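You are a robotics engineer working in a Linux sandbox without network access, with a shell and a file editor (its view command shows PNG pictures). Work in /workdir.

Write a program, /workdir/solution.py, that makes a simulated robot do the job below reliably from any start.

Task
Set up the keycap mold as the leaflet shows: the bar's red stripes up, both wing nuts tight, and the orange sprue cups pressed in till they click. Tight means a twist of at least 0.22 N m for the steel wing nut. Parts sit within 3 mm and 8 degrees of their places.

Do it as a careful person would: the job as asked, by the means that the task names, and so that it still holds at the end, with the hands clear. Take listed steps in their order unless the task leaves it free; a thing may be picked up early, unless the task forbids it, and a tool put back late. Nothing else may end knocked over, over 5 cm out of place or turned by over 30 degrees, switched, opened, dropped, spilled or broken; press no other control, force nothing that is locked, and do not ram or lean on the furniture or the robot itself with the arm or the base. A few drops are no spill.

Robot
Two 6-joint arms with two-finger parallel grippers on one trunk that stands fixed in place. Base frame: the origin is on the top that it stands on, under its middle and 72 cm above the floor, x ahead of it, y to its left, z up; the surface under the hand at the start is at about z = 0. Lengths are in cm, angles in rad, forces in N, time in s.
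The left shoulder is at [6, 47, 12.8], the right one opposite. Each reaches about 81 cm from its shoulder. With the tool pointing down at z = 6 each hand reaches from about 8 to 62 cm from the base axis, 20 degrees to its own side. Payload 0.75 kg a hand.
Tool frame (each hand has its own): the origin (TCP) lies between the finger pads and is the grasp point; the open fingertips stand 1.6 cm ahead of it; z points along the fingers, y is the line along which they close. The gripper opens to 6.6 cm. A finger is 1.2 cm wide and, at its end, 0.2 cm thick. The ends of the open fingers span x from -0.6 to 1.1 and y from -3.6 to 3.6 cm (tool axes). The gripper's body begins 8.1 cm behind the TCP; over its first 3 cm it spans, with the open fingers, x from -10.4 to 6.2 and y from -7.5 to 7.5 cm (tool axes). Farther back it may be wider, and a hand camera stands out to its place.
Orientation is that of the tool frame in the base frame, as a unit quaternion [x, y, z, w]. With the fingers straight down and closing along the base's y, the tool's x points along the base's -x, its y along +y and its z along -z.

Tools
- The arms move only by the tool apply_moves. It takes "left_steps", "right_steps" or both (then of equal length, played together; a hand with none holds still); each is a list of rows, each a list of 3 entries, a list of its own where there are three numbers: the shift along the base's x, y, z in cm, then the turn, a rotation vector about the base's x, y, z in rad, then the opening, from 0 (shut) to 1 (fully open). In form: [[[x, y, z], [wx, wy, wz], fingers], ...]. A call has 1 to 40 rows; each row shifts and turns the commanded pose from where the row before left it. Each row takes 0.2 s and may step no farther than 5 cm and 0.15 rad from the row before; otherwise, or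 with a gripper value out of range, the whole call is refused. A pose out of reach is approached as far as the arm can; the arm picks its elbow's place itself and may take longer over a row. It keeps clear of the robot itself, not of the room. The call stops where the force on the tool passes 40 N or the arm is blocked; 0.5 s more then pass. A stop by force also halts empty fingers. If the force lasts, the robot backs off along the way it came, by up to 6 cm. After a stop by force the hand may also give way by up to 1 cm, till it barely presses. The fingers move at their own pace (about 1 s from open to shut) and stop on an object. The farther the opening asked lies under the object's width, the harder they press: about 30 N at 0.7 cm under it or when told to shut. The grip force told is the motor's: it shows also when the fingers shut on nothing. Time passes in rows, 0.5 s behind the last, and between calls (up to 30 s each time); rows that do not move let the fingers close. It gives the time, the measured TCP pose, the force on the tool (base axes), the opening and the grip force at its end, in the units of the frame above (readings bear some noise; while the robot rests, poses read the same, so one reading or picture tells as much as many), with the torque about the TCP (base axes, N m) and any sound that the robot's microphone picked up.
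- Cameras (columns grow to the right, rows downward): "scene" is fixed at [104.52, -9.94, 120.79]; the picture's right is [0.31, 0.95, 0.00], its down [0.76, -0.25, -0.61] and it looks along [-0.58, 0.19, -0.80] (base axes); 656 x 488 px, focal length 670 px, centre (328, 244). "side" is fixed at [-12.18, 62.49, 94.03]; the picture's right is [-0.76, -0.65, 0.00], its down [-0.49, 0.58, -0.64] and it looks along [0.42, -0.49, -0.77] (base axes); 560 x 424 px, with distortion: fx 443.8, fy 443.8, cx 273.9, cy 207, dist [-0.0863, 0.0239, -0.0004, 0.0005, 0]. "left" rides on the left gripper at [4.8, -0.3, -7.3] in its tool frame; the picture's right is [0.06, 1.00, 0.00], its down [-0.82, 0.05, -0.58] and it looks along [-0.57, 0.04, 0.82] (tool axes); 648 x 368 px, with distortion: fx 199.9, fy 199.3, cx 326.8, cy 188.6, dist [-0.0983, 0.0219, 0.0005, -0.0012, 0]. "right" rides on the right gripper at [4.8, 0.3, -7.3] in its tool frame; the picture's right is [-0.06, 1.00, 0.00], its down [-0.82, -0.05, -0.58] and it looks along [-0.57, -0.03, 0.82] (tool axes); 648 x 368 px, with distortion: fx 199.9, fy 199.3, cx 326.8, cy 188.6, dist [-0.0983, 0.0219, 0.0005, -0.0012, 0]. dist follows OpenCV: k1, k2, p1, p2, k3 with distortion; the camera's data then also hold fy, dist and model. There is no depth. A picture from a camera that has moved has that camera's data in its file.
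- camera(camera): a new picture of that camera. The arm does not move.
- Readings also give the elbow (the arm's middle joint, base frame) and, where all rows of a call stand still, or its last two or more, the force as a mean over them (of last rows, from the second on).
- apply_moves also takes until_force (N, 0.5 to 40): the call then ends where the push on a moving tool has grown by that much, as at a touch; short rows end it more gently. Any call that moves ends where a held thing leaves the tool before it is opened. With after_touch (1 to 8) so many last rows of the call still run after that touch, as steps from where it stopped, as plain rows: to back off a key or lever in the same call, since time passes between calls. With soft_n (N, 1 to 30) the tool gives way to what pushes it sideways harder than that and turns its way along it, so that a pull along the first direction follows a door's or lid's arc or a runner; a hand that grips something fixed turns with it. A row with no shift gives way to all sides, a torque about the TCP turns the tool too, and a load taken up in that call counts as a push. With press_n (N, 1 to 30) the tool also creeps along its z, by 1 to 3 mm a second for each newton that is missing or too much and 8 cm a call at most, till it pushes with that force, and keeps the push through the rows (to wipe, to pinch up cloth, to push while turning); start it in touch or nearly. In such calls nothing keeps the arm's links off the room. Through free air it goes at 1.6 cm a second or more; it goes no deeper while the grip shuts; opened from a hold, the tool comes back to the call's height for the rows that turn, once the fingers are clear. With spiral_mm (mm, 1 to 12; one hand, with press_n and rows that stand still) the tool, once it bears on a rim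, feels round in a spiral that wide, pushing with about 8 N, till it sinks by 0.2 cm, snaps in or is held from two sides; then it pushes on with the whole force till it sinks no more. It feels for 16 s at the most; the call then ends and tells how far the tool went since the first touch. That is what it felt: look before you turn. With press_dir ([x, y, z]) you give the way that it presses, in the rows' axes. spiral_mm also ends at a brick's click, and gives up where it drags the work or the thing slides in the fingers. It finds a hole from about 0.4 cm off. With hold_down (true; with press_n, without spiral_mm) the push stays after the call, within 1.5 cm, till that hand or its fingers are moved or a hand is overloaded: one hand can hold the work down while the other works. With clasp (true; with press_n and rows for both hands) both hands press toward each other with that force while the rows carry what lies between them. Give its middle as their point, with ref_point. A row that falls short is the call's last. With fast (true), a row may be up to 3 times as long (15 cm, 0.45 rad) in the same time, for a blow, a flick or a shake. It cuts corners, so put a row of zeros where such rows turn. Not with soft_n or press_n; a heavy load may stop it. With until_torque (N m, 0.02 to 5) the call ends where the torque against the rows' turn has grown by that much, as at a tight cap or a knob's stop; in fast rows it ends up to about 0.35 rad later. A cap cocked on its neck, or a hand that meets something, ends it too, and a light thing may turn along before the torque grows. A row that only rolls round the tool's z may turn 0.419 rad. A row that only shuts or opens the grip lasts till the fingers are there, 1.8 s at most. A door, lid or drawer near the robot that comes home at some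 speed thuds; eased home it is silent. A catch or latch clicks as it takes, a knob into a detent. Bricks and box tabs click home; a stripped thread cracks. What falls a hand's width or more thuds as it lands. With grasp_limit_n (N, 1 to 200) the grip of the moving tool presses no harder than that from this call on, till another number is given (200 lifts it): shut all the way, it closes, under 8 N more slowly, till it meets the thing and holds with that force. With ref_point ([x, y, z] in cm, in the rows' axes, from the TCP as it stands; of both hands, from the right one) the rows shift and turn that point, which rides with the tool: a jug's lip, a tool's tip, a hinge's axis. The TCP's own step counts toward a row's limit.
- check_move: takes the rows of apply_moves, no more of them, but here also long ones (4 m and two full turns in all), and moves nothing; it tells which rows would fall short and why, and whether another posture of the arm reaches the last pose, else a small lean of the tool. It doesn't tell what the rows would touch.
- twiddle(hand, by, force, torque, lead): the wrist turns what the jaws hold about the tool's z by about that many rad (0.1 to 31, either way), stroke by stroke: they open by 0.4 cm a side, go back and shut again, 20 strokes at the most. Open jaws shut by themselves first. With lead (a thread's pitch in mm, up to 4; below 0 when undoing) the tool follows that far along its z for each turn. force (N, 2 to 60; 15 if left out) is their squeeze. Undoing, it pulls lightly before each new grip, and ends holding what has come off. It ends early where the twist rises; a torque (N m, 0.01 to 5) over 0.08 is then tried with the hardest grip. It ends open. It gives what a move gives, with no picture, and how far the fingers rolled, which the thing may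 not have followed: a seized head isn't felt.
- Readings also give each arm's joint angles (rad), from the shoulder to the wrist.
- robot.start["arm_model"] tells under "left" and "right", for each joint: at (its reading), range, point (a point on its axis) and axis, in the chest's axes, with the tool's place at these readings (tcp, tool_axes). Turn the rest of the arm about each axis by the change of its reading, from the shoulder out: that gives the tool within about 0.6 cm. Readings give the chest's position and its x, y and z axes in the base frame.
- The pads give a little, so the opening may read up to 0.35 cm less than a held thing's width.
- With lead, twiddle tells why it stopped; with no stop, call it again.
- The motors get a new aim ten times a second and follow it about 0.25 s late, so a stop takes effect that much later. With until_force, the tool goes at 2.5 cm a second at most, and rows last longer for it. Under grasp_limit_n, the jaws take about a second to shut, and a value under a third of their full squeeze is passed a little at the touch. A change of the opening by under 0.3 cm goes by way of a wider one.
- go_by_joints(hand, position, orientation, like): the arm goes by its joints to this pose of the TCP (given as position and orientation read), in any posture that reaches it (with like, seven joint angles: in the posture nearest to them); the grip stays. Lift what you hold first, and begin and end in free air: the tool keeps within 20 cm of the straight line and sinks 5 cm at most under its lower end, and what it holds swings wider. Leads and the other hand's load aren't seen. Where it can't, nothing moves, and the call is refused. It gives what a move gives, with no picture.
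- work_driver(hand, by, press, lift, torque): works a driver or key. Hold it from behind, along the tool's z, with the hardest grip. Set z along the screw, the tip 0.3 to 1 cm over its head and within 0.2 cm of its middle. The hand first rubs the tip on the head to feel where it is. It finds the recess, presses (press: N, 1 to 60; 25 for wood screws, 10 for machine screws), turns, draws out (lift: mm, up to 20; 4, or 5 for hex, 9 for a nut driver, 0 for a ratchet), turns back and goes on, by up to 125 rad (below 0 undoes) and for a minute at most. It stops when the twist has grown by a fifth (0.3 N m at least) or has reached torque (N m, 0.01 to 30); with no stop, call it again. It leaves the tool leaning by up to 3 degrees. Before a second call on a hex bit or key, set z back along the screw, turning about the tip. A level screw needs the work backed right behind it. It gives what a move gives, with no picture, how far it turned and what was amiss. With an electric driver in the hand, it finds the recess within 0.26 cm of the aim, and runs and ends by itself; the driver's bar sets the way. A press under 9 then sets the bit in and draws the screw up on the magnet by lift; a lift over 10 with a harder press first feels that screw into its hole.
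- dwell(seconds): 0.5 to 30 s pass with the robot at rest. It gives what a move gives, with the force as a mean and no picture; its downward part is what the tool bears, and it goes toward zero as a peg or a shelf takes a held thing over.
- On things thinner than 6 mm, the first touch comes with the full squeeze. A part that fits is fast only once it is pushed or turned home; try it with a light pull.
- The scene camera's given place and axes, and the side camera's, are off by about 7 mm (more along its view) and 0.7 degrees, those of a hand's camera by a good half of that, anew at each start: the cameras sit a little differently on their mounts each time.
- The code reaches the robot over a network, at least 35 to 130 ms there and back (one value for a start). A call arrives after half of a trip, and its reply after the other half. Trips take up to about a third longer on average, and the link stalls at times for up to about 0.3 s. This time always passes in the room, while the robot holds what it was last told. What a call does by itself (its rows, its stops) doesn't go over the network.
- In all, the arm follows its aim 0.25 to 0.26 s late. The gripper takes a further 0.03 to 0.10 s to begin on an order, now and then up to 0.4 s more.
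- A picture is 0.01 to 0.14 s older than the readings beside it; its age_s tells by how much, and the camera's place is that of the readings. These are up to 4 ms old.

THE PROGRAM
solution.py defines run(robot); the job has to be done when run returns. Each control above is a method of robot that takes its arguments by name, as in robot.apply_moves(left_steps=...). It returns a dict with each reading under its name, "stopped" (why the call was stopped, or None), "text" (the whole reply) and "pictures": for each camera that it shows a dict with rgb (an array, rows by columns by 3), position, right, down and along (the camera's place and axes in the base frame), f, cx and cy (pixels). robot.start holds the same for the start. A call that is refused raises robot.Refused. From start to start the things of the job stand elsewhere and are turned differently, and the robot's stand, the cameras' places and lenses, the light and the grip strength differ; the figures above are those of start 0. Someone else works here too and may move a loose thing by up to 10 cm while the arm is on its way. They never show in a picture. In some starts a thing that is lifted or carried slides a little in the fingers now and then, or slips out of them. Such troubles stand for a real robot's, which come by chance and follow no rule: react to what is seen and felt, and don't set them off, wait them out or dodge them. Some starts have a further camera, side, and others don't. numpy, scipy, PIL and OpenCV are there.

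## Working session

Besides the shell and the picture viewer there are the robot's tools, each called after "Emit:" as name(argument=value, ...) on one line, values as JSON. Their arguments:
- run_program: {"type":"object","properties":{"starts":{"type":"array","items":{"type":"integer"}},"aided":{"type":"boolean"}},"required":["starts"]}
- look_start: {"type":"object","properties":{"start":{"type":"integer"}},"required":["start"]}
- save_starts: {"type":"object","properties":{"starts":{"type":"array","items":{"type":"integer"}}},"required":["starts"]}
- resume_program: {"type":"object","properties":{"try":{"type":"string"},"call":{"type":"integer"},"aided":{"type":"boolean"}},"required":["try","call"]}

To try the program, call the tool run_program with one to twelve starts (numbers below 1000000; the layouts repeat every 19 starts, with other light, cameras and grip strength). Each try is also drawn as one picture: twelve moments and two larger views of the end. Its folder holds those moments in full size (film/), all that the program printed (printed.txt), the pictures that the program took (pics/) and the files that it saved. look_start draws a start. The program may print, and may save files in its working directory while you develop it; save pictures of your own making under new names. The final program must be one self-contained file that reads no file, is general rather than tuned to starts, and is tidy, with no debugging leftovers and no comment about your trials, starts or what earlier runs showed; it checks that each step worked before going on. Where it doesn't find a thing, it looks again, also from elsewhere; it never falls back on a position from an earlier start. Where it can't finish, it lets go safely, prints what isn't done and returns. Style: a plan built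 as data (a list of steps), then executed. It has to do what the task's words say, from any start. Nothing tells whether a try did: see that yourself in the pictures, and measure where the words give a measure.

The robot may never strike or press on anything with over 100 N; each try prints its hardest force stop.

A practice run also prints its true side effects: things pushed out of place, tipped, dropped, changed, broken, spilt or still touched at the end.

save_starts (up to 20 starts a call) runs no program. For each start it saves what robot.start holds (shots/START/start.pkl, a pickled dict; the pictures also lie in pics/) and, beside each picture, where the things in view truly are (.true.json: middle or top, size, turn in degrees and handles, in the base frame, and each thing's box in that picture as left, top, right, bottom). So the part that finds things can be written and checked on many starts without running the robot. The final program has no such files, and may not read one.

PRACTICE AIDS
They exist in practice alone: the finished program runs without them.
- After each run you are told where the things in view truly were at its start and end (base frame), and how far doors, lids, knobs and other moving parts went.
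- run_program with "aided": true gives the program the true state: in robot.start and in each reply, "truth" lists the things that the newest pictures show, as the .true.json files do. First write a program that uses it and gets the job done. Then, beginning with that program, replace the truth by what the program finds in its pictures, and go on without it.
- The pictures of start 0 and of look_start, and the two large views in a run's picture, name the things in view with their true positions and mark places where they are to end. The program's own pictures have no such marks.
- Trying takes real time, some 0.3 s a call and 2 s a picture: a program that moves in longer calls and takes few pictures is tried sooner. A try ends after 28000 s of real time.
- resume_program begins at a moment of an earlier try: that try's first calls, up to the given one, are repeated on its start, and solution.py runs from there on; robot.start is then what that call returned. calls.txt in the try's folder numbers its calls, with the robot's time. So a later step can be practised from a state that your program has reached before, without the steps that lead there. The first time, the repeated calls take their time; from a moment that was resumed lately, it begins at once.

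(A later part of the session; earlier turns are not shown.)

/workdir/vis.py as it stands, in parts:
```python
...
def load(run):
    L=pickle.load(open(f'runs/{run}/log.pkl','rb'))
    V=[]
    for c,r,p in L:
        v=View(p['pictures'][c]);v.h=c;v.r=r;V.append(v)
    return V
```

```bash
cd /workdir; cat src/e_find.py src/f_arm.py
```

```text
# ---------------------------------------------------------------- finding things

class TopView:
    """A view redrawn as a map of the level plane at some height."""
    SCALE, CORNER, CELLS = 5, np.array([4.0, -56.0]), (280, 560)
    HUES = {"pink": (345, 22, 0.14), "red": (2, 14, 0.3), "teal": (166, 20, 0.3), "yellow": (50, 14, 0.3),
            "orange": (21, 13, 0.5)}  # hue, its leeway, least saturation

    def __init__(self, view, height):
        places = np.stack(np.indices(self.CELLS), -1) / self.SCALE + self.CORNER
        points = transform(inv(view.camera.pose), np.dstack([places, np.full(self.CELLS, height)]))
        above = view.camera.pose[2, 3] - height
        self.valid = view.shows(points) & (norm(points, axis=2) < 1.9 * above)
        rgb = cv2.remap(view.rgb, view.project(points).astype(np.float32), None, cv2.INTER_LINEAR)
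        self.hue, self.saturation, _ = cv2.split(cv2.cvtColor(cv2.blur(rgb, (3, 3)), cv2.COLOR_RGB2HSV))
        self.light = rgb.mean(2)
        filled = np.where(self.valid, self.light, 120).clip(1, 255).astype(np.uint8)
        self.contrast = self.light / cv2.medianBlur(filled, 15) - 1

    def mask(self, colour):
        if colour == "white":
            return self.valid & (self.light > 165) & (self.saturation < 0.2)
        if colour == "steel":
            return self.valid & (abs(self.contrast) > 0.22) & (self.saturation < 0.3)
        if colour == "board":
            return self.valid & (abs(self.contrast) < 0.2) & (self.saturation < 0.16) & (abs(self.light - 112) < 55)
        hue, leeway, saturation = self.HUES[colour]
        return (self.valid & (abs(wrap(self.hue - hue, 360)) < leeway) & (self.saturation > saturation)
                & (self.light > 40))

    def blobs(self, colour, least, most, bridge=0.6):
        """Middle and heading of the patches of a colour whose area lies between least and most."""
        kernel = cv2.getStructuringElement(cv2.MORPH_ELLIPSE, (int(bridge * self.SCALE) | 1,) * 2)
        mask = cv2.morphologyEx(self.mask(colour).astype(np.uint8), cv2.MORPH_CLOSE, kernel)
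        count, labels, stats, _ = cv2.connectedComponentsWithStats(mask)
        for label in range(1, count):
            if least < stats[label, cv2.CC_STAT_AREA] / self.SCALE ** 2 < most:
                places = np.argwhere(labels == label) / self.SCALE + self.CORNER
                long_way = np.linalg.eigh(np.cov(places.T))[1][:, 1]
                yield places.mean(0), np.arctan2(long_way[1], long_way[0])


def level(place, z, yaw):
    return frame((place[0], place[1], z), (0, 0, yaw))


def base_guesses(view):
    """Bases that would explain three differently coloured tags in a row."""
    top = TopView(view, BOARD_TOP + PLATE)
    tags = {colour: [place for place, _ in top.blobs(colour, 0.8, 4.5)] for colour in LENGTHS}
    for colours in itertools.permutations(LENGTHS):
        for a, b, c in itertools.product(*[tags[colour] for colour in colours]):
            if abs(norm(c - a) - 12) < 3 and norm(a + c - 2 * b) < 1.5:
                yaw = np.arctan2(c[1] - a[1], c[0] - a[0])
                yield Base(colours), level(b, BOARD_TOP, yaw) @ frame((0, -2.8, 0))


def part_guesses(view, part):
    """Poses of a loose part that would explain a patch of its colour where nothing else is known."""
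    shape = part.shape
    if isinstance(shape, Bar):
        for place, yaw in TopView(view, BOARD_TOP + 1.6).blobs("red", 15, 90, bridge=3):
            yield level(place, BOARD_TOP + 0.8, yaw), (2, 0.4, 0.4, 0.01, 0.005, 0.04)
        return
    top, area = TopView(view, BOARD_TOP + 0.7 * shape.height), shape.length * shape.width
    for place, yaw in top.blobs(shape.colour, (0.08 if isinstance(shape, Nut) else 0.45) * area, 2.6 * area):
        pose = level(place, BOARD_TOP, yaw)
        if not part.world.hidden(view.camera.pose[:3, 3], transform(pose, [(0, 0, 0.7 * shape.height)]), part)[0]:
            if clearance(part.world, [place], but=part)[0] > 0.8:
                for turn in np.arange(0, shape.period - 0.1, np.pi / 4):
                    yield pose @ frame(turn=(0, 0, turn)), (0.6, 0.6, 0.02, 0.004, 0.004, 0.25)


def clearance(world, places, but=None, above=-np.inf):
    """How far places on the board are from the known things that reach above some height."""
    result = np.full(len(places), 99.0)
    for thing in world.things:
        if thing.known and thing is not but:
            pose = thing.pose
            for middle, half in thing.shape.solids:
                centre = transform(pose, middle)
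                if centre[2] + abs(pose[2, :3]) @ half > above:
                    own = (np.array(places)[:, :2] - centre[:2]) @ pose[:2, :3]
                    result = np.minimum(result, norm(np.maximum(abs(own) - half, 0), axis=1))
    return result


def find_base(view, base):
    best = None
    for shape, pose in base_guesses(view):
        base.shape = shape
        base.put(None, pose, (1.5, 1.5, 0.01, 0.001, 0.001, 0.08))
        fit = base.world.fit(view, base)
        if fit.good(0.75) and fit.count > 150 and (best is None or fit.support > best[0].support):
            best = fit, shape, pose
    base.local = None
    if best:
        fit, base.shape, pose = best
        base.put(None, pose, (1.5, 1.5, 0.01, 0.001, 0.001, 0.08))
        base.world.believe(view, base, fit)
    return base.known


def find_part(view, part):
    best = None
    for pose, spread in part_guesses(view, part):
        part.put(None, pose, spread)
        fit = part.world.fit(view, part)
        whole = sum(len(edges) for _, edges in part.shape.outline(inv(fit.pose)[:3, 3]))
        if fit.good(0.9 if isinstance(part.shape, Core) else 0.8) and fit.count > 0.75 * whole and (best is None or fit.support > best[0].support):
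            best = fit, pose, spread
    part.local = None
    if best:
        part.put(None, *best[1:])
        part.world.believe(view, part, best[0])
    return part.known


# ---------------------------------------------------------------- moving an arm

DOWN = frame(turn=(0, np.pi, 0))
FULL_GAP = 6.6


def reported_pose(reply, name):
    return frame(reply[name + "_position"], Rotation.from_quat(reply[name + "_orientation"]).as_rotvec())


def tip_of(tool):
    return transform(tool, (0, 0, Fingers.TIP))


class Arm(Chain):
    """Drives an arm. A joint stays put till its aim leads it by a dead band, so the aims are sent that far ahead."""
    DEAD_BAND = np.array([0.005, 0.011, 0.010, 0.004, 0.0025, 0.0055])
    FINE = [1, 3, 4, 5]  # shoulder and wrist: small moves leave waist and elbow held by their friction

    def __init__(self, robot, world, name):
        super().__init__(world, name, robot.start)
        self.robot, self.reply = robot, robot.start
        self.command = reported_pose(robot.start, name)
        self.mount = inv(self.command) @ Picture(robot.start["pictures"][name]).given_pose
        self.camera = Body(world, name + " camera")
        self.camera.put(self, self.mount, (0.3, 0.3, 0.45, 0.005, 0.005, 0.005))
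        world.members += [self, self.camera]
        self.aim, self.band, self.sure = self.read.copy(), self.DEAD_BAND.copy(), np.zeros(6, bool)
        self.gap = self.shape.gap = robot.start[name + "_grip_width"]
        self.side = np.sign(self.points[1, 1])

    def posture(self, goal):
        """Elbow-up joints for a pose and how much room they leave, which is below zero out of reach."""
        way, start = goal[:2, 3] - self.points[1, :2], self.tool[:2, 3] - self.points[1, :2]
        seed = self.zero.copy()
        seed[0] += wrap(np.arctan2(way[1], way[0]) - np.arctan2(start[1], start[0])) * self.axes[0, 2]
        pose, twists = self.forward(seed)
        seed[5] += wrap(yaw_of(goal) - yaw_of(pose)) * twists[5, 5]
        joints = wrap(self.inverse(goal, seed))
        if norm(self.forward(joints)[0] - goal) > 0.02:
            return joints, -1.0
        return joints, min(joints[2] - 0.7, *(joints - self.limits[:, 0] - 0.1), *(self.limits[:, 1] - joints - 0.1))

    def path(self, goals, stride):
        """Joints along straight lines through some poses, slowing toward the end."""
        result, joints = [], self.joints
        for goal in goals:
            begin, end = self.forward(joints)[0], self.posture(goal)[0]
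            length = max(norm(goal[:3, 3] - begin[:3, 3]), 20 * abs(end - joints).max(),
                         28 * norm(turn_of(goal @ inv(begin))), 1e-6)
            left = [0.0]
            while left[-1] < length:
                left.append(left[-1] + (min(stride, 0.25 + left[-1]) if goal is goals[-1] else stride))
            for share in 1 - np.array(left[-2::-1]) / left[-1]:
                between = joints + share * (end - joints)
                pose = self.forward(between)[0]
                pose[:3, 3] = begin[:3, 3] + share * (goal[:3, 3] - begin[:3, 3])
                result.append(self.inverse(pose, between))
            joints = end
        return result

    def move(self, *goals, stride=3.5, gap=None):
        self.follow(self.path(goals, stride), gap)

    def nudge(self, goal, gap=None, touching=False, stride=0.3):
        """A short, slow and exact move of the fingertips."""
        begin = self.joints
        end = self.inverse(goal, begin, self.FINE, tilt_weight=0.0)
        count = max(2, int(np.ceil(abs((end - begin) * (50, 50, 30, 20, 20, 5)).max() / stride)))
        self.follow(np.linspace(begin, end, count + 1)[1:], gap, touching)

    def set_gap(self, gap):
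        self.follow([self.joints], gap, touching=True)
        return self.shape.gap

    def follow(self, path, gap=None, touching=False):
        self.gap = self.gap if gap is None else float(np.clip(gap, 0, FULL_GAP))
        rows, before, resting, way = [], self.read, self.read, np.zeros(6)
        for joints in np.array(path) - self.error:
            moving = abs(joints - resting) > np.where((joints - resting) * way > 0, 0, 0.0012)
            way = np.where(moving, np.sign(joints - resting), way)
            resting = np.where(moving, joints, resting)
            self.aim = np.where(moving, joints + way * self.band, self.aim)
            rows += self.rows_to(self.forward(self.aim)[0])
        for first in range(0, len(rows), 40):
            self.send(rows[first:first + 40])
        if not touching:
            self.learn_friction(np.where(abs(self.read - before) > 0.003, way, 0))

    def rows_to(self, command):
        shift, turn = command[:3, 3] - self.command[:3, 3], turn_of(command @ inv(self.command))
        count = int(max(norm(shift) / 4.9, norm(turn) / 0.148)) + 1
        self.command = command
        return [[(shift / count).tolist(), (turn / count).tolist(), self.gap / FULL_GAP]] * count

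    def send(self, rows, **options):
        self.note(self.robot.apply_moves(**{self.name + "_steps": rows}, **options))
        if options or self.reply["stopped"]:
            self.aim, self.command = self.read.copy(), self.forward(self.read)[0]
            self.sure[:] = False
        if self.reply["stopped"] and not options:
            raise Trouble(f"the {self.name} arm was stopped: {self.reply['stopped']}")

    def note(self, reply):
        self.reply, self.shape.gap = reply, reply[self.name + "_grip_width"]
        self.take_reading(reported_pose(reply, self.name), np.array(reply[self.name + "_joint angles"])[self.JOINTS])

    def learn_friction(self, way):
        """From where the joints came to rest, learns their dead bands and where the robot's aim really is."""
        lead = self.aim - self.read
        miss = np.where(way != 0, lead - way * self.band, lead - np.clip(lead, -self.band - 0.003, self.band + 0.003))
        self.band = np.clip(self.band + 0.15 * self.sure * way * miss, 0.5 * self.DEAD_BAND, 2 * self.DEAD_BAND)
        self.aim = self.aim - np.where(self.sure, 0.5, 1) * miss
        self.command = self.forward(self.aim)[0]
        self.sure |= way != 0

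    def look(self):
        view = View(self.robot.camera(camera=self.name)["pictures"][self.name], self.camera)
        self.take_reading(view.given_pose @ inv(self.mount), self.read)
        return view
```

```bash
cd /workdir; cat src/g_job.py dev.py
```

```text
# ---------------------------------------------------------------- the job

LOOKOUTS = [(25, 12, 21), (34, 26, 17), (21, 27, 17), (36, 8, 18), (20, 5, 18), (40, 36, 20), (26, 40, 20)]
AT_REST = (0.25, 0.25, 0.02, 0.004, 0.004, 0.08)


class Job:
    def __init__(self, robot):
        self.robot, self.world = robot, World()
        self.arms = [Arm(robot, self.world, name) for name in ("left", "right")]
        add = self.world.add_thing
        self.base, self.bar = add("clamp base", None), add("clamp bar", Bar())
        self.blocks = {colour: add(f"{colour} block", Block(colour)) for colour in LENGTHS}
        self.cores = {colour: add(f"core for the {colour} block", Core(colour)) for colour in LENGTHS}
        self.cups = [add(f"sprue cup {i + 1}", Cup()) for i in range(3)]
        self.nuts = [add(f"wing nut {i + 1}", Nut()) for i in range(2)]

    # ---- looking

    def look(self, arm, skip=()):
        """Takes a picture with a hand's camera and notes which of the known things nearby it shows."""
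        view = arm.look()
        view.seen = {}
        for thing in self.world.things:
            near = 45 if thing in (self.base, self.bar) else 26
            if thing.known and thing not in skip and norm(thing.pose[:3, 3] - arm.camera.pose[:3, 3]) < near:
                view.seen[thing] = self.world.observe(view, thing)
        return view

    def lookouts(self, arm):
        return [frame((x, y * arm.side, z)) @ DOWN for x, y, z in LOOKOUTS]

    def calibrate(self, arm):
        """Finds the camera's place from the fingers, and the arm's errors from the base."""
        fingers = False
        for lookout in self.lookouts(arm):
            self.travel(arm, lookout, FULL_GAP)
            view = arm.look()
            fingers = self.world.observe(view, arm, 0.75) or fingers
            if (self.world.observe(view, self.base, 0.75) if self.base.known else find_base(view, self.base)) and fingers:
                return
        raise Trouble(f"the {arm.name} hand's camera does not find the clamp base")

    def survey(self, parts):
        for index, arm in itertools.product(range(len(LOOKOUTS)), self.arms):
            if all(part.known for part in parts):
                return
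            self.travel(arm, self.lookouts(arm)[index], FULL_GAP)
            view = self.look(arm)
            for part in self.world.things:
                if not part.known:
                    find_part(view, part)
        raise Trouble("not found: " + ", ".join(part.name for part in parts if not part.known))

    # ---- moving about

    def load_of(self, arm):
        return next((thing for thing in self.world.things if thing.known and thing.parent is arm), None)

    def travel(self, arm, goal, gap=None):
        """Goes to a pose over whatever lies between, after the other arm has made way."""
        begin, load = arm.pose, self.load_of(arm)
        track = np.linspace(tip_of(begin), tip_of(goal), 40)
        other = self.arms[arm is self.arms[0]]
        if norm((track - other.pose[:3, 3])[:, :2], axis=1).min() < 23 or other.side * other.pose[1, 3] < 11:
            self.travel(other, frame((24, 33 * other.side, 16)) @ DOWN)
        hang = max(0, tip_of(begin)[2] - load.pose[2, 3]) if load else 0
        radius = 13.5 if load is self.bar else 4.5
        height = next(z for z in np.arange(2, 20, 0.25) if clearance(self.world, track, load, z).min() > radius) + 1.5 + hang
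        over = [raised(pose, height - tip_of(pose)[2]) for pose in (begin, goal) if tip_of(pose)[2] < height - 0.3]
        arm.move(*over, goal, gap=gap)

    def home_in(self, arm, goal_now, tolerance, must_see=None, tries=5):
        """Looks and corrects till the fingertips are at a goal that is worked out anew from each picture."""
        for attempt in range(tries + 1):
            view = self.look(arm)
            if must_see and not view.seen.get(must_see):
                raise Trouble(f"the {must_see.name} is not where it was")
            goal = goal_now()
            miss, turn = tip_of(goal) - tip_of(arm.pose), turn_of(goal @ inv(arm.pose))
            print('   miss', miss.round(2), np.degrees(turn).round(1))
            if attempt == tries or (norm(miss * (1, 1, 0.4)) < tolerance and abs(turn[2]) < 0.015 and norm(turn) < 0.03):
                return
            if norm(miss[:2]) > 0.35 or norm(turn[:2]) > 0.025:
                arm.move(goal, stride=0.5)
            else:
                arm.nudge(goal)

    # ---- picking and placing

    def grips(self, part):
        """Tool poses, in a part's frame, that hold it from above; the later ones lean more."""
        shape = part.shape
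        for lean in (0,) if isinstance(shape, (Nut, Bar)) else (0, 0.14, -0.14, 0.28, -0.28):
            yield (frame((0, 0, shape.height - shape.grip_depth), (0, lean, 0)) @ DOWN
                   @ frame((0 if isinstance(shape, Nut) else -Fingers.MIDDLE, 0, -Fingers.TIP)))

    def choose(self, part, seat, arms=None):
        """The best arm, grip and turns of the part and its seat (by its symmetry) for bringing it there."""
        options = []
        period = max(part.shape.period, np.pi / 4)
        for arm, grip in itertools.product(arms or self.arms, self.grips(part)):
            def reachable(pose, step, lift):
                turns = [frame(turn=(0, 0, a)) for a in np.arange(0, 6.2, step)]
                found = [(turn, *arm.posture(raised(pose @ turn @ grip, lift))) for turn in turns]
                return [entry for entry in found if entry[2] > 0]
            ends = reachable(seat, np.pi, 3)
            for (a, first, room_a), (b, last, room_b) in itertools.product(ends and reachable(part.pose, period, 5), ends):
                cost = (4 * tilt_of(grip @ DOWN) + 0.3 * abs(first[5] - last[5]) + 0.3 * abs(last[5])
                        + 4 * max(0, 0.35 - min(room_a, room_b)))
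                options.append((cost, arm, grip, a, b))
        return min(options, key=lambda option: option[0])[1:] if options else None

    def pick(self, arm, part, grip):
        shape = part.shape
        self.travel(arm, raised(part.pose @ grip, shape.grip_depth + 2), shape.width + 2)
        part.loosen((0.1, 0.1, 0, 0, 0, 0.03))
        if not self.look(arm).seen.get(part):
            part.local = None
            raise Trouble(f"the {part.name} is not where it was")
        arm.move(part.pose @ grip, stride=1.0)
        self.home_in(arm, lambda: part.pose @ grip, 0.09, must_see=part)
        width = arm.set_gap(shape.width - 1.2)
        print('   width', width, arm.reply[arm.name + '_grip_force'])
        if abs(width - shape.width + 0.15) > 0.4:
            raise Trouble(f"the {part.name} is not in the fingers")
        held = inv(arm.pose) @ part.pose
        held[1, 3] = 0
        part.put(arm, held, (0.1, 0.05, 0.08, 0.02, 0.03, 0.02))

    def place(self, arm, part, seat, hover):
        def goal(height):
            return raised(seat(), height) @ inv(part.local)
        self.travel(arm, goal(hover + 1.0))
        self.look(arm)
        print('   held', log_twist(part.local @ self.grip).round(2))
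        arm.move(goal(hover), stride=0.5)
        self.home_in(arm, lambda: goal(hover), 0.05, must_see=part)
        arm.nudge(goal(-0.3), touching=True)
        part.loosen((0.05, 0.01, 0.05, 0.005, 0.03, 0.005))
        self.look(arm)
        print('   down', log_twist(inv(seat()) @ part.pose).round(3), arm.reply[arm.name + '_contact_force'])
        pose = part.pose
        arm.nudge(raised(arm.pose, 0.08), touching=True, gap=part.shape.width + 1.2)
        part.put(self.base, inv(self.base.pose) @ pose, (0.1, 0.1, 0.1, 0.03, 0.03, 0.03))
        arm.move(raised(arm.pose, 2.5), stride=1.0)
        self.look(arm)
        print('   left', log_twist(inv(seat()) @ part.pose).round(3))

    def mount(self, part, seat, hover):
        arm, grip, a, b = self.choose(part, seat())
        self.grip = grip
        print(part.name, arm.name, np.degrees(tilt_of(grip @ DOWN)).round())
        part.put(None, part.pose @ a, AT_REST)
        self.pick(arm, part, grip)
        self.place(arm, part, lambda: seat() @ b, hover)


def run(robot):
    job = Job(robot)
    for arm in job.arms:
        job.calibrate(arm)
    job.survey(job.world.things)
    for kind in (job.blocks, job.cores):
        for colour, x in sorted(job.base.shape.stations.items(), key=lambda e: e[1] * (1 if kind is job.blocks else -1)):
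            for attempt in range(3):
                try:
                    job.survey([kind[colour]])
                    if kind is job.blocks:
                        job.mount(kind[colour], lambda: job.base.pose @ frame((x, 0, PLATE)), RIM + 0.35)
                    else:
                        job.mount(kind[colour], lambda: job.base.pose @ frame((*job.blocks[colour].local[:2, 3], PLATE + 2.2 - 0.6)), 1.05)
                    break
                except Trouble as trouble:
                    print('TROUBLE', trouble)


# ======== development harness ========
import pickle as _pk, time as _tm, os as _os, traceback as _tb
np.set_printoptions(precision=3, suppress=True, linewidth=200)
_LOG = []; _FOL = []; _D = {'n': 0}
class _Robot:
    def __init__(s, r): s._r = r; s.start = r.start; s.Refused = r.Refused
    def __getattr__(s, n):
        def call(**k):
            r = getattr(s._r, n)(**k); _D['n'] += 1
            _LOG.append((n, k, {a: b for a, b in r.items() if a != 'pictures'}))
            if r.get('t'): _D['t'] = r['t']
            if r.get('truth'): _D['truth'] = r['truth']
            extra = {a: b for a, b in r.items() if b and not a.startswith(('left', 'right', 'chest')) and a not in ('t', 'text', 'truth', 'pictures', 'taken')}
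            if extra: print('   >>', _D['n'], n, extra)
            return r
        return call
def _overlay(v, bodies, k=2):
    im = cv2.resize(np.clip(v.rgb, 0, 255).astype('uint8'), None, fx=k, fy=k, interpolation=cv2.INTER_CUBIC)
    for b in bodies:
        if not b.known: continue
        T = inv(v.camera.pose) @ b.pose
        col = (0, 255, 0) if getattr(v, 'seen', {}).get(b) else (255, 0, 255)
        for p in v.project(transform(T, v.edges(b, T)[1][:, :3])): cv2.circle(im, tuple((((p + .5) * k - .5) * 16).round().astype(int)), 12, col, -1, cv2.LINE_AA, 4)
    return im
_fit = World.fit
def _fit2(s, view, body):
    f = _fit(s, view, body); view.__dict__.setdefault('fits', {})[body.name] = f
    return f
World.fit = _fit2
_look = Job.look
def _short(n): return ''.join(w[:2] for w in n.split() if w not in ('for', 'the'))
def _look2(s, arm, *a, **k):
    v = _look(s, arm, *a, **k); _D['job'] = s
    cv2.imwrite('ov_%03d.jpg' % _D['n'], _overlay(v, s.world.things)[:600, :, ::-1], [1, 88])
    print('   [%d t%.0f] look' % (_D['n'], _D.get('t', 0)), arm.name[0], ' '.join('%s:%d%s' % (_short(n), f.support * 100, ('' if f.surprise < 3.5 else '/%.0f' % f.surprise) + ('' if f.good() else '!')) for n, f in v.__dict__.get('fits', {}).items() if f.count >= 16))
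    return v
Job.look = _look2
_follow = Arm.follow
def _follow2(s, path, gap=None, touching=False, **k):
    b = s.read.copy(); want = np.array(path) - s.error; a0 = s.aim.copy(); band = s.band.copy()
    _follow(s, path, gap, touching, **k)
    _FOL.append(dict(h=s.name, n=_D['n'], before=b, want=want, got=s.read.copy(), aim0=a0, band=band, touching=touching))
Arm.follow = _follow2
_run = run
def run(robot):
    t = _tm.time()
    try: _run(_Robot(robot))
    except Exception: print(_tb.format_exc())
    _pk.dump((_LOG, _FOL), open('dev.pkl', 'wb'))
    print(' ' * 3000 + 'real %.0f' % (_tm.time() - t))
```

```bash
cd /workdir; cut -c1-200 runs/004_start2/printed.txt | head -130
```

```text
   [6 t6] look l clba:100
   [8 t11] look r clba:100 clba:100
   [10 t16] look l clba:88 yebl:100 tebl:97
   [12 t20] look r clba:92 copibl:100 coyebl:100 spcu1:100
yellow block left 8.0
   [14 t25] look l clba:90 clba:98 pibl:100 yebl:94 tebl:72 winu1:65
   [16 t27] look l clba:83 clba:90 pibl:100 yebl:100 tebl:75 winu1:70
   miss [ 0.24 -0.08 -0.07] [-0.1 -1.1  0.7]
   [18 t28] look l clba:84 clba:89 pibl:100 yebl:100 tebl:75 winu1:70
   miss [ 0.24 -0.09  0.03] [-0.1 -1.1  0.8]
   [20 t30] look l clba:88 clba:88 pibl:100 yebl:100 tebl:91 winu1:65
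   miss [ 0.18 -0.03  0.06] [ 0.2 -1.   0.3]
   [22 t31] look l clba:84 clba:91 pibl:100 yebl:100 tebl:91 winu1:70
   miss [ 0.12  0.04 -0.  ] [ 0.4 -0.8  0.2]
   [24 t32] look l clba:86 clba:90 pibl:100 yebl:100 tebl:86 winu1:69
   miss [ 0.13  0.02 -0.01] [ 0.4 -0.9  0.3]
   [26 t34] look l clba:87 clba:87 pibl:100 yebl:100 tebl:87 winu1:73
   miss [ 0.09 -0.05 -0.01] [ 0.3 -0.8 -0.1]
   width 3.12 32.6
   [30 t41] look l clba:82 clba:100 yebl:97 coyebl:100 cotebl:100
   held [ 0.03 -0.01  0.03 -0.    0.01  0.  ]
   [32 t42] look l clba:95 clba:100 yebl:100 coyebl:100
   miss [-0.22 -0.11  0.42] [-0.4  0.  -0.2]
   [34 t44] look l clba:95 clba:100 yebl:100 coyebl:100 cotebl:100
   miss [ 0.09 -0.08  0.5 ] [-0.5 -0.4  0.3]
   [36 t45] look l clba:92 clba:100 yebl:100 coyebl:100 cotebl:100
   miss [ 0.1  -0.02  0.53] [-0.4 -0.3  0.3]
   [38 t46] look l clba:86 clba:100 yebl:100 coyebl:100 cotebl:100
   miss [ 0.09 -0.04  0.51] [-0.5 -0.2 -0.1]
   [40 t48] look l clba:89 clba:100 yebl:100 coyebl:100 cotebl:100
   miss [ 0.11 -0.09  0.4 ] [-0.7 -0.1 -0.2]
   [42 t49] look l clba:87 clba:100 yebl:100 coyebl:100 cotebl:100
   miss [ 0.11 -0.01  0.13] [-0.2  0.   0.4]
   [44 t51] look l clba:80 clba:100 yebl:100 coyebl:100 cotebl:100
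   down [ 0.19  -0.002  0.678  0.004 -0.01  -0.001] [-0.6, 0.4, 0.5]
   [47 t54] look l clba:86 clba:100 yebl:97/5 coyebl:100 cotebl:100
   left [-0.035 -0.032  0.228 -0.001 -0.008  0.005]
teal block left 0.0
   [49 t58] look l clba:94 clba:99 pibl:100 tebl:93 winu2:80
   [51 t60] look l clba:95 clba:97 pibl:100 tebl:98 winu2:74
   miss [ 0.32 -0.11 -0.66] [ 0.4 -0.2 -0.1]
   [53 t62] look l clba:90 clba:99 pibl:100 tebl:100 winu2:87
   miss [ 0.32 -0.1  -0.11] [ 0.1 -0.6  0.2]
   [55 t64] look l clba:95 clba:100 pibl:100 tebl:98 winu2:94
   miss [ 0.29 -0.11  0.01] [ 0.1 -0.6  0.4]
   [57 t65] look l clba:90 clba:99 pibl:100 tebl:98 winu2:91
   miss [0.02 0.06 0.01] [0.6 0.1 0.5]
   width 3.12 33.4
   [60 t70] look l clba:84 clba:100 yebl:100 tebl:86 coyebl:100
   held [0.06 0.01 0.21 0.01 0.03 0.01]
   [62 t72] look l clba:97 clba:100 yebl:97 tebl:87
   miss [-0.1   0.01  0.2 ] [ 0.6 -0.1 -0.3]
   [64 t73] look l clba:96 clba:100 yebl:97 tebl:89
   miss [ 0.02 -0.07  0.08] [ 0.6 -0.6  0.5]
   [66 t75] look l clba:89 clba:100 yebl:97 tebl:89
   miss [-0.04  0.03  0.01] [ 0.9 -0.4  0. ]
   [68 t76] look l clba:97 clba:100 yebl:97 tebl:87
   miss [-0.   -0.06 -0.  ] [ 0.7 -0.5 -0.2]
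   [70 t77] look l clba:96 clba:100 yebl:97 tebl:89
   miss [ 0.04 -0.15 -0.03] [ 0.5 -0.6  0.3]
   [72 t79] look l clba:86 clba:100 yebl:100 tebl:93
   miss [-0.05  0.1   0.03] [ 1.2 -0.3  0.2]
   [74 t80] look l clba:96 clba:100 yebl:97 tebl:100 coyebl:100
   down [ 0.033 -0.04   0.011 -0.017 -0.018  0.003] [-1.7, 2.3, 6.6]
   [77 t84] look l clba:96 clba:100 yebl:95 tebl:100
   left [ 0.046 -0.023 -0.084 -0.005 -0.006  0.005]
pink block left 0.0
   [79 t87] look l clba:95 clba:100 pibl:92 winu1:71
   [81 t89] look l clba:92 clba:99 pibl:100 tebl:100
   miss [ 0.17 -0.09 -0.17] [-0.2 -0.2 -0.3]
   [83 t90] look l clba:95 clba:99 pibl:98 tebl:100
   miss [ 0.07 -0.1   0.  ] [-0.2  0.   0.3]
   [85 t92] look l clba:92 clba:100 pibl:100 tebl:100
   miss [-0.01 -0.13  0.02] [-0.2  0.3  0.4]
   [87 t93] look l clba:91 clba:100 pibl:100 tebl:100
   miss [ 0.22 -0.01  0.11] [ 0.3 -0.3 -0.2]
   [89 t94] look l clba:92 clba:99 pibl:100 tebl:100
   miss [-0.15  0.18 -0.7 ] [1.5 1.2 0.2]
   [91 t96] look l clba:93 clba:99 pibl:100 tebl:100
   miss [ 0.08 -0.02  0.07] [-0.3 -0.4 -0.2]
   width 3.12 32.9
   [94 t100] look l clba:100 clba:100 pibl:100 yebl:97 tebl:97
   held [-0.04  0.01 -0.05  0.    0.01  0.01]
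   [96 t102] look l clba:100 clba:100 pibl:100 yebl:97 tebl:95
   miss [0.02 0.01 0.14] [-0.2  0.1  0.2]
   [98 t103] look l clba:100 clba:100 pibl:97 yebl:94 tebl:97
   miss [ 0.06 -0.03  0.09] [-0.4  0.   0.2]
   [100 t105] look l clba:100 clba:100 pibl:94 yebl:100 tebl:97
   miss [-0.05 -0.07 -0.04] [-0.4  0.3  0.2]
   [102 t106] look l clba:98 clba:100 pibl:97 yebl:94 tebl:97
   miss [ 0.11  0.   -0.05] [-0.2 -0.1  0. ]
   [104 t107] look l clba:100 clba:100 pibl:100 yebl:97 tebl:97
   miss [-0.03 -0.   -0.08] [-0.2  0.3  0.1]
   [106 t109] look l clba:97 clba:100 pibl:100 yebl:94 tebl:89
   down [-0.037 -0.059 -0.072 -0.002  0.007 -0.002] [-0.2, 0.4, 4.7]
   [109 t112] look l clba:99 clba:100 pibl:97 yebl:97 tebl:97
   left [-0.039 -0.061 -0.019 -0.003  0.012 -0.005]
core for the pink block right 16.0
   [112 t121] look r clba:100 clba:92 copibl:100 coyebl:100 spcu3:100
   [114 t123] look r clba:98 clba:88 copibl:100 coyebl:100 spcu3:90
   miss [ 0.35  0.28 -0.16] [-0.4 -0.8 -0.1]
   [116 t124] look r clba:96 clba:90 copibl:100 coyebl:100 spcu3:94
   miss [ 0.07  0.1  -0.2 ] [-0.4  0.1 -0.3]
   [118 t126] look r clba:97 clba:80 copibl:100 coyebl:100 spcu3:95
   miss [-0.06 -0.25 -0.32] [-0.9  0.5 -0.2]
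   [120 t127] look r clba:97 clba:88 copibl:100 coyebl:100 spcu3:95
   miss [ 0.08 -0.11 -0.28] [-0.5  0.2 -0.5]
   [122 t128] look r clba:98 clba:84 copibl:100 coyebl:100 spcu3:95
   miss [-0.11 -0.17 -0.3 ] [-0.6  0.7 -0.4]
   [124 t130] look r clba:96 clba:85 copibl:100 coyebl:100 spcu3:93
   miss [-0.07 -0.18 -0.31] [-0.6  0.6 -0.3]
   width 3.07 32.8
   [127 t135] look r clba:100 clba:100 tebl:100 copibl:95
   held [ 0.31 -0.02  0.14 -0.01  0.01  0.01]
   [129 t137] look r clba:97 clba:100 tebl:100 copibl:92
   miss [0.22 0.26 0.46] [-0.1 -0.5 -0.1]
   [131 t138] look r clba:100 clba:100 pibl:100 tebl:100 copibl:97
   miss [-0.64 -0.02  0.29] [-1.5  0.6  0.5]
   [133 t140] look r clba:100 clba:100 tebl:100 copibl:92
   miss [-0.17  0.28  0.05] [0.  0.2 0.4]
   [135 t141] look r clba:100 clba:100 pibl:87 tebl:100 copibl:97
   miss [-0.13 -0.34 -0.36] [-1.4  0.3 -0.1]
   [137 t142] look r clba:97 clba:100 tebl:100 copibl:92
   miss [-0.02 -0.22 -0.18] [-1.   0.4 -0. ]
   [139 t144] look r clba:100 clba:100 tebl:100 copibl:92
   miss [-0.04 -0.13 -0.15] [-0.6  0.4  0.2]
   [141 t145] look r clba:100 clba:100 pibl:94 copibl:97
   down [ 0.683 -0.219  1.331 -0.017 -0.037  0.003] [0.5, 0.2, 0.1]
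   [144 t148] look r clba:100 clba:100 pibl:81 copibl:41/4!
   left [ 0.68  -0.221  1.331 -0.017 -0.037  0.003]
```

View /workdir/start0/pics/000_scene.png

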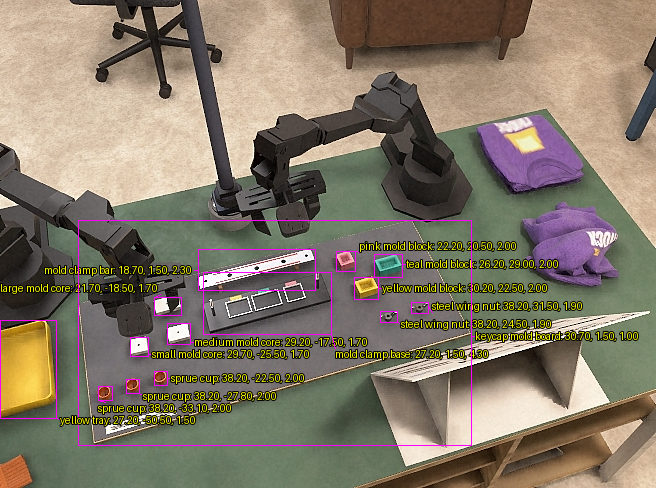

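```bash
cd /workdir; cut -c1-200 runs/004_start2/printed.txt | sed -n 130,200p; cat > fol.py <<'E'
import pickle,sys,numpy as np
np.set_printoptions(precision=1,suppress=True,linewidth=220,sign=' ')
L,F=pickle.load(open(sys.argv[1]+'/dev.pkl','rb'))
lo,hi=int(sys.argv[2]),int(sys.argv[3])
f=lambda a:' '.join('%6.1f'%(x*1000) for x in a)
for e in F:
    if lo<=e['n']<=hi:
        print(e['n'],e['h'][0],'T' if e['touching'] else ' ',len(e['want']),'want',f(e['want'][-1]-e['before']),'| err',f(e['got']-e['want'][-1]),'| lead0',f(e['aim0']-e['before']))
E
python3 fol.py runs/004_start2 12 46;  python3 fol.py runs/004_start2 110 145
```

```text
   left [ 0.68  -0.221  1.331 -0.017 -0.037  0.003]
core for the teal block right 0.0
   [146 t152] look r clba:93 clba:100 yebl:100 coyebl:100 cotebl:95 spcu1:95
   [148 t154] look r clba:95 clba:100 yebl:100 coyebl:100 cotebl:98
   miss [ 0.31  0.29 -0.56] [-0.7 -0.  -0.2]
   [150 t156] look r clba:91 clba:99 yebl:100 coyebl:100 cotebl:98
   miss [ 0.33  0.3  -0.18] [-0.1 -0.2 -0.1]
   [152 t157] look r clba:94 clba:99 yebl:100 coyebl:100 cotebl:98
   miss [ 0.16  0.26 -0.08] [-0.2 -0.  -0. ]
   [154 t158] look r clba:87 clba:99 yebl:100 coyebl:100 cotebl:98
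   miss [-0.14 -0.08 -0.09] [-1.1  0.6  0. ]
   [156 t160] look r clba:99 clba:100 yebl:100 coyebl:100 cotebl:98
   miss [-0.   -0.17 -0.11] [-1.3  0.2 -0. ]
   [158 t161] look r clba:95 clba:99 yebl:100 coyebl:100 cotebl:100
   miss [ 0.   -0.07 -0.13] [-1.1  0.2 -0.2]
   width 3.07 32.4
   [161 t166] look r clba:90 clba:100 yebl:100 copibl:55/7! cotebl:70
   held [ 0.21  0.01  0.03  0.01 -0.    0.01]
   [163 t168] look r clba:100 clba:100 yebl:100 copibl:23! cotebl:72
   miss [0.23 0.19 0.24] [-0.6 -0.5 -0.3]
   [165 t169] look r clba:100 clba:100 yebl:87 copibl:56/7! cotebl:68
   miss [-0.26 -0.65 -0.77] [-3.2  0.8 -0.5]
   [167 t171] look r clba:93 clba:100 yebl:95 copibl:25! cotebl:72
   miss [ 0.15  0.08 -0.09] [-0.7 -0.1  0. ]
   [169 t172] look r clba:100 clba:100 yebl:100 copibl:58/7! cotebl:74
   miss [-0.14 -0.44 -0.39] [-2.1  0.6  0.1]
   [171 t174] look r clba:94 clba:100 yebl:90 copibl:21! cotebl:74
   miss [ 0.07  0.02 -0.28] [-0.7  0.4 -0.1]
   [173 t175] look r clba:96 clba:100 yebl:84 copibl:26! cotebl:76
   miss [-0.01 -0.31 -0.33] [-1.4  0.9  0.1]
   [175 t177] look r clba:100 clba:100 yebl:93 copibl:26! cotebl:96
   down [ 0.721 -0.172  1.25  -0.017  0.004 -0.001] [0.0, -1.0, -0.3]
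   [178 t180] look r clba:93 clba:100 yebl:94 copibl:91/9! cotebl:78/4
   left [ 0.391 -0.028  1.048 -0.045  0.028 -0.012]
core for the yellow block right 0.0
   [180 t184] look r clba:100 clba:100 yebl:100 coyebl:100 cotebl:30! spcu1:100
   [182 t186] look r clba:100 clba:100 yebl:92 tebl:50! coyebl:100 cotebl:20! spcu1:97
   miss [ 0.3   0.15 -0.4 ] [-0.8  0.1 -0.1]
   [184 t187] look r clba:100 clba:97 yebl:92 coyebl:100 cotebl:32! spcu1:100
   miss [-0.   -0.26 -0.38] [-1.8  0.9 -0.1]
   [186 t189] look r clba:98 clba:100 yebl:94 tebl:41! coyebl:100 spcu1:97
   miss [ 0.4   0.35 -0.05] [ 0.  -0.2 -0.2]
   [188 t190] look r clba:100 clba:98 yebl:92 coyebl:100 spcu1:100
   miss [0.32 0.23 0.03] [ 0.1 -0.3 -0.2]
   [190 t192] look r clba:100 clba:100 yebl:97 coyebl:100 spcu1:97
   miss [0.21 0.24 0.02] [ 0.1 -0.2 -0. ]
   [192 t193] look r clba:98 clba:100 yebl:97 coyebl:100 spcu1:100
   miss [-0.13 -0.15  0.02] [-1.   0.7 -0. ]
   width 3.07 33.3
   [195 t197] look r clba:97 clba:100 copibl:60/6 coyebl:95 cotebl:51!
   held [ 0.23 -0.02 -0.06 -0.02  0.02  0.01]
   [197 t199] look r clba:100 clba:100 copibl:60 coyebl:97 cotebl:48!
   miss [0.06 0.18 0.09] [-0.3  0.   0.3]
   [199 t200] look r clba:100 clba:100 copibl:60 coyebl:95 cotebl:56!
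   miss [-0.22 -0.12 -0.52] [-1.5  1.  -0.2]
   [201 t202] look r clba:100 clba:100 copibl:60 coyebl:97 cotebl:51!
   miss [0.1  0.2  0.07] [-0.2  0.  -0.1]
   [203 t203] look r clba:100 clba:100 copibl:61 coyebl:87 cotebl:50!
   miss [-0.09 -0.3  -0.6 ] [-1.8  0.8  0. ]
   [205 t205] look r clba:100 clba:100 copibl:61 coyebl:95 cotebl:50!
   miss [-0.    0.01 -0.14] [-0.5  0.3 -0. ]
   [207 t206] look r clba:100 clba:100 copibl:100/7 coyebl:91 cotebl:50!
   miss [-0.03 -0.23 -0.15] [-1.1  0.4 -0.1]
   [209 t208] look r clba:100 clba:100 copibl:97 coyebl:97 cotebl:51!
   down [ 0.508 -0.151  0.603 -0.008 -0.029  0.001] [-0.1, -0.9, 1.2]
   [212 t211] look r clba:100 clba:100 copibl:100 coyebl:96 cotebl:56!
   left [ 0.418 -0.128  0.513  0.009 -0.118 -0.011]
                                                                                                                                                                                                        
13 l   16 want  104.4   66.1  301.0  120.3 -454.6 -1505.2 | err  -14.1    2.7   -9.4   26.0   36.3  -18.9 | lead0   -2.6   -5.2    6.7   -2.0   -2.8   -2.8
15 l   5 want   15.1   56.6   60.9  -15.8 -150.7    1.6 | err   -3.0   -0.0   -3.4   10.9   16.3  -16.2 | lead0   12.5    7.7   13.6  -12.0  -22.3    8.6
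17 l   2 want    0.0    2.5    0.0   -4.7  -12.5   13.7 | err    2.7    0.9    1.4    0.4    6.9   -8.2 | lead0    8.8    8.4   12.2   -9.2  -15.8   13.9
19 l   2 want    0.0   -0.7    0.0   -4.6  -11.2   15.0 | err    2.3    2.7   -0.1    2.9    3.4   -3.3 | lead0    9.1    9.1   11.0   -8.6  -11.2   15.3
21 l   2 want    0.0   -1.9    0.0   -5.6   -6.4    7.9 | err    1.7    1.8   -0.7    3.5   -0.0   -1.9 | lead0    8.5    8.8    9.8   -9.1   -8.1   11.8
23 l   2 want    0.0   -0.1    0.0   -6.2   -3.3    7.8 | err    1.1    0.4    0.2    4.2    1.2   -3.1 | lead0    7.5   -9.7   10.2   -9.0   -6.9   12.2
25 l   2 want    0.0    0.2    0.0   -6.1   -4.2    7.8 | err    1.1    0.2    0.3   -1.7    1.3    6.4 | lead0    7.5   -9.3    9.7   -9.4   -8.1   13.6
27 l T 1 want    0.0    0.0    0.0    0.0    0.0    0.0 | err    2.8   -1.2    2.2    3.5   -4.9    2.7 | lead0    8.0   -8.9    9.1   -5.1   -8.9    8.3
28 r   7 want   26.4 -383.3  413.3   -9.1  -32.3   40.8 | err   -4.3  -10.9   -6.2    2.9   11.1   -5.5 | lead0   -3.4   -4.8    5.0   -2.4   -1.5    1.6
29 l   16 want  424.0  585.1 -1065.2  -77.0  434.7  460.9 | err   -1.4   16.3   -6.7   -3.3   -0.0   -1.2 | lead0    5.2   -7.6    6.8   -8.5   -4.0    5.6
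31 l   2 want    3.9   -8.1   26.8  -12.4  -27.1    2.3 | err   -2.1    9.8   -4.1   -5.4    0.1    2.1 | lead0    8.6    3.7    9.0    1.7   -3.2   -1.9
33 l   2 want    0.0   -7.4    0.0   12.0    2.4   -5.4 | err    2.0    9.1   -0.2   -2.9   -0.5   -0.1 | lead0    9.4  -12.2   12.3   -3.5   -5.3    7.8
35 l   2 want    0.0   -9.0    0.0   -2.2   -1.4    6.1 | err    1.2    9.4    0.5    2.2   -4.2   -2.2 | lead0    8.7   -9.5    7.7    2.1    7.9   -1.2
37 l   2 want    0.0   -9.6    0.0   -4.1    1.2    6.2 | err    0.9   10.9   -3.0    1.0    0.8    2.9 | lead0    7.8  -11.2    4.9   -6.6   -2.1   10.8
39 l   2 want    0.0   -9.3    0.0   -3.2    0.5   -0.8 | err    0.6   10.7   -5.3    1.7    5.8    4.5 | lead0    8.0  -10.5    3.1   -6.3   -1.4    7.9
41 l   2 want    0.0   -7.1    0.0   -3.1   -2.7   -3.0 | err   -0.0    3.3   -0.7    3.3   -0.2   -7.3 | lead0    7.4   -9.6    3.4   -6.7   -4.7    5.9
43 l T 4 want    0.0   18.6    0.0   -4.6  -10.5    8.0 | err    1.0  -17.9    1.5    0.5   -2.7    1.8 | lead0    7.6   -6.2    2.0   -8.3   -4.4   -1.1
45 l T 2 want    0.0   -1.5    0.0   -0.0    0.6    0.0 | err    0.5   -8.5    2.3   -1.1   -4.1    2.4 | lead0    7.6   26.3   -1.4   -7.2   -1.2    6.7
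46 l   4 want    0.0  -19.7  -49.5   -1.7   69.0    5.1 | err    1.3    1.5   -7.5    0.5    6.0   -2.9 | lead0    7.1    1.8   -3.7   -6.1    2.3    4.3
110 l   17 want -428.7 -796.2  650.8   -5.4  154.7 1147.4 | err   27.6   -2.6  -23.8  -23.5   27.0   22.6 | lead0    1.9  -12.3   -8.1   -5.9    0.4    5.3
111 r   16 want  -50.0  341.1   86.8  307.4 -570.7 -1766.9 | err  -13.8    9.2   -6.5   25.5   32.9  -25.1 | lead0    6.1   -3.9   11.9   -3.8   -3.7    6.3
113 r   5 want   13.2   66.0   42.8   10.4 -131.1  -16.4 | err   -8.3   -2.7   -1.3   12.8   17.7  -14.0 | lead0   16.3   12.3    3.1  -17.5  -16.7   18.5
115 r   2 want   11.7   11.7   -9.1  -18.4  -15.7   22.4 | err   -4.3   -1.3   -3.2    9.3    3.4  -17.2 | lead0   15.6   16.4    0.7  -12.7  -11.3   16.5
117 r   2 want    0.0    7.8    0.0    7.4   -8.3   -1.7 | err    8.5    1.1  -12.8   -5.3    1.7    9.1 | lead0   13.0   14.9  -17.8  -11.0   -5.9   16.9
119 r   2 want    0.0    8.2    0.0  -15.0    2.5   14.2 | err    4.1   -0.3   -9.4    0.6    7.1   -3.5 | lead0    8.2   15.6  -14.8    0.7   -4.4   -1.6
121 r   2 want    0.0    8.4    0.0   -8.2   -5.7   13.8 | err    5.8   -0.9   -9.3   -3.0   -3.3    1.6 | lead0    7.9   14.2  -14.0   -9.9    2.3   17.6
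123 r   2 want    0.0    8.5    0.0   -7.3    3.5   13.4 | err    4.7    0.8  -11.2    0.8    2.0   -3.1 | lead0    8.0   15.1  -13.8  -12.2   -2.9   21.3
125 r T 1 want    0.0    0.0    0.0    0.0    0.0    0.0 | err    4.0    9.3  -10.4   -5.0    3.2    8.7 | lead0    7.9   16.0  -13.3  -11.7    5.4   18.9
126 r   17 want  564.4  686.6 -1261.4 -249.0  459.3  742.8 | err    6.3   14.7   -1.4   -8.0   -1.1    3.0 | lead0    3.9    6.7   -3.0   -6.7    2.2   10.2
128 r   2 want   -2.9   -3.7   11.8    2.2  -24.6   -2.4 | err   -0.8    7.2    3.1    3.9   -1.2   -3.9 | lead0    4.9   13.5  -13.5    4.9   11.8   -6.7
130 r   2 want    0.0   -6.6    0.0   -4.6  -13.3    1.9 | err   -9.4   19.8  -23.9   -5.1    0.2   -2.0 | lead0   -7.6    5.0  -15.3   -0.4   13.2   -4.5
132 r   3 want   10.2   10.0  -33.8   -4.2   52.5    8.4 | err   -3.7    2.3   -2.0   -8.5   -1.1    5.8 | lead0    0.2   -2.4  -16.7   -2.1   13.4    7.9
134 r   2 want    0.0    0.6    0.0   14.4   -8.9  -11.2 | err    0.6   12.1  -29.2   -6.0    3.9    2.4 | lead0    8.2   20.2  -29.6   -1.2   14.3    4.7
136 r   2 want    1.7    7.4   -6.5   -7.6   23.2    7.9 | err   -0.1    5.3  -11.8   -1.1   -8.3    1.1 | lead0    6.5   20.3  -22.3    2.0    7.8   -6.2
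138 r   2 want    0.0    2.0    0.0   -4.3    9.6    2.1 | err   -0.8   11.6  -25.5   -3.3   10.1    3.0 | lead0    6.7   19.3  -27.3   -4.2   21.7    7.5
140 r T 5 want    0.0   25.7    0.0   -0.5   -2.6   -3.2 | err   -0.7  -12.6  -24.6   -0.5   -5.4   -5.7 | lead0    5.9   15.6  -26.1   -3.6   15.8    4.8
142 r T 2 want    0.0   -1.4    0.0   -0.0    0.4    0.1 | err   -0.9    9.1  -25.5    1.0   18.5   -4.4 | lead0    5.4   33.5  -27.0   -5.5   18.1    0.2
143 r   4 want   -0.0  -16.1  -55.5   -3.6   71.3    8.0 | err   -0.2   13.4  -20.0    3.3    8.8   -5.7 | lead0    6.3  -15.7   -1.5   -6.4   -0.9    4.6
145 r   13 want  -93.3 -607.7 1068.2 -105.1 -141.9  -63.8 | err   -6.3  -43.2  -11.4    6.8   32.3  -16.2 | lead0    5.6   -0.2  -24.1   -7.2   13.7   11.3
```

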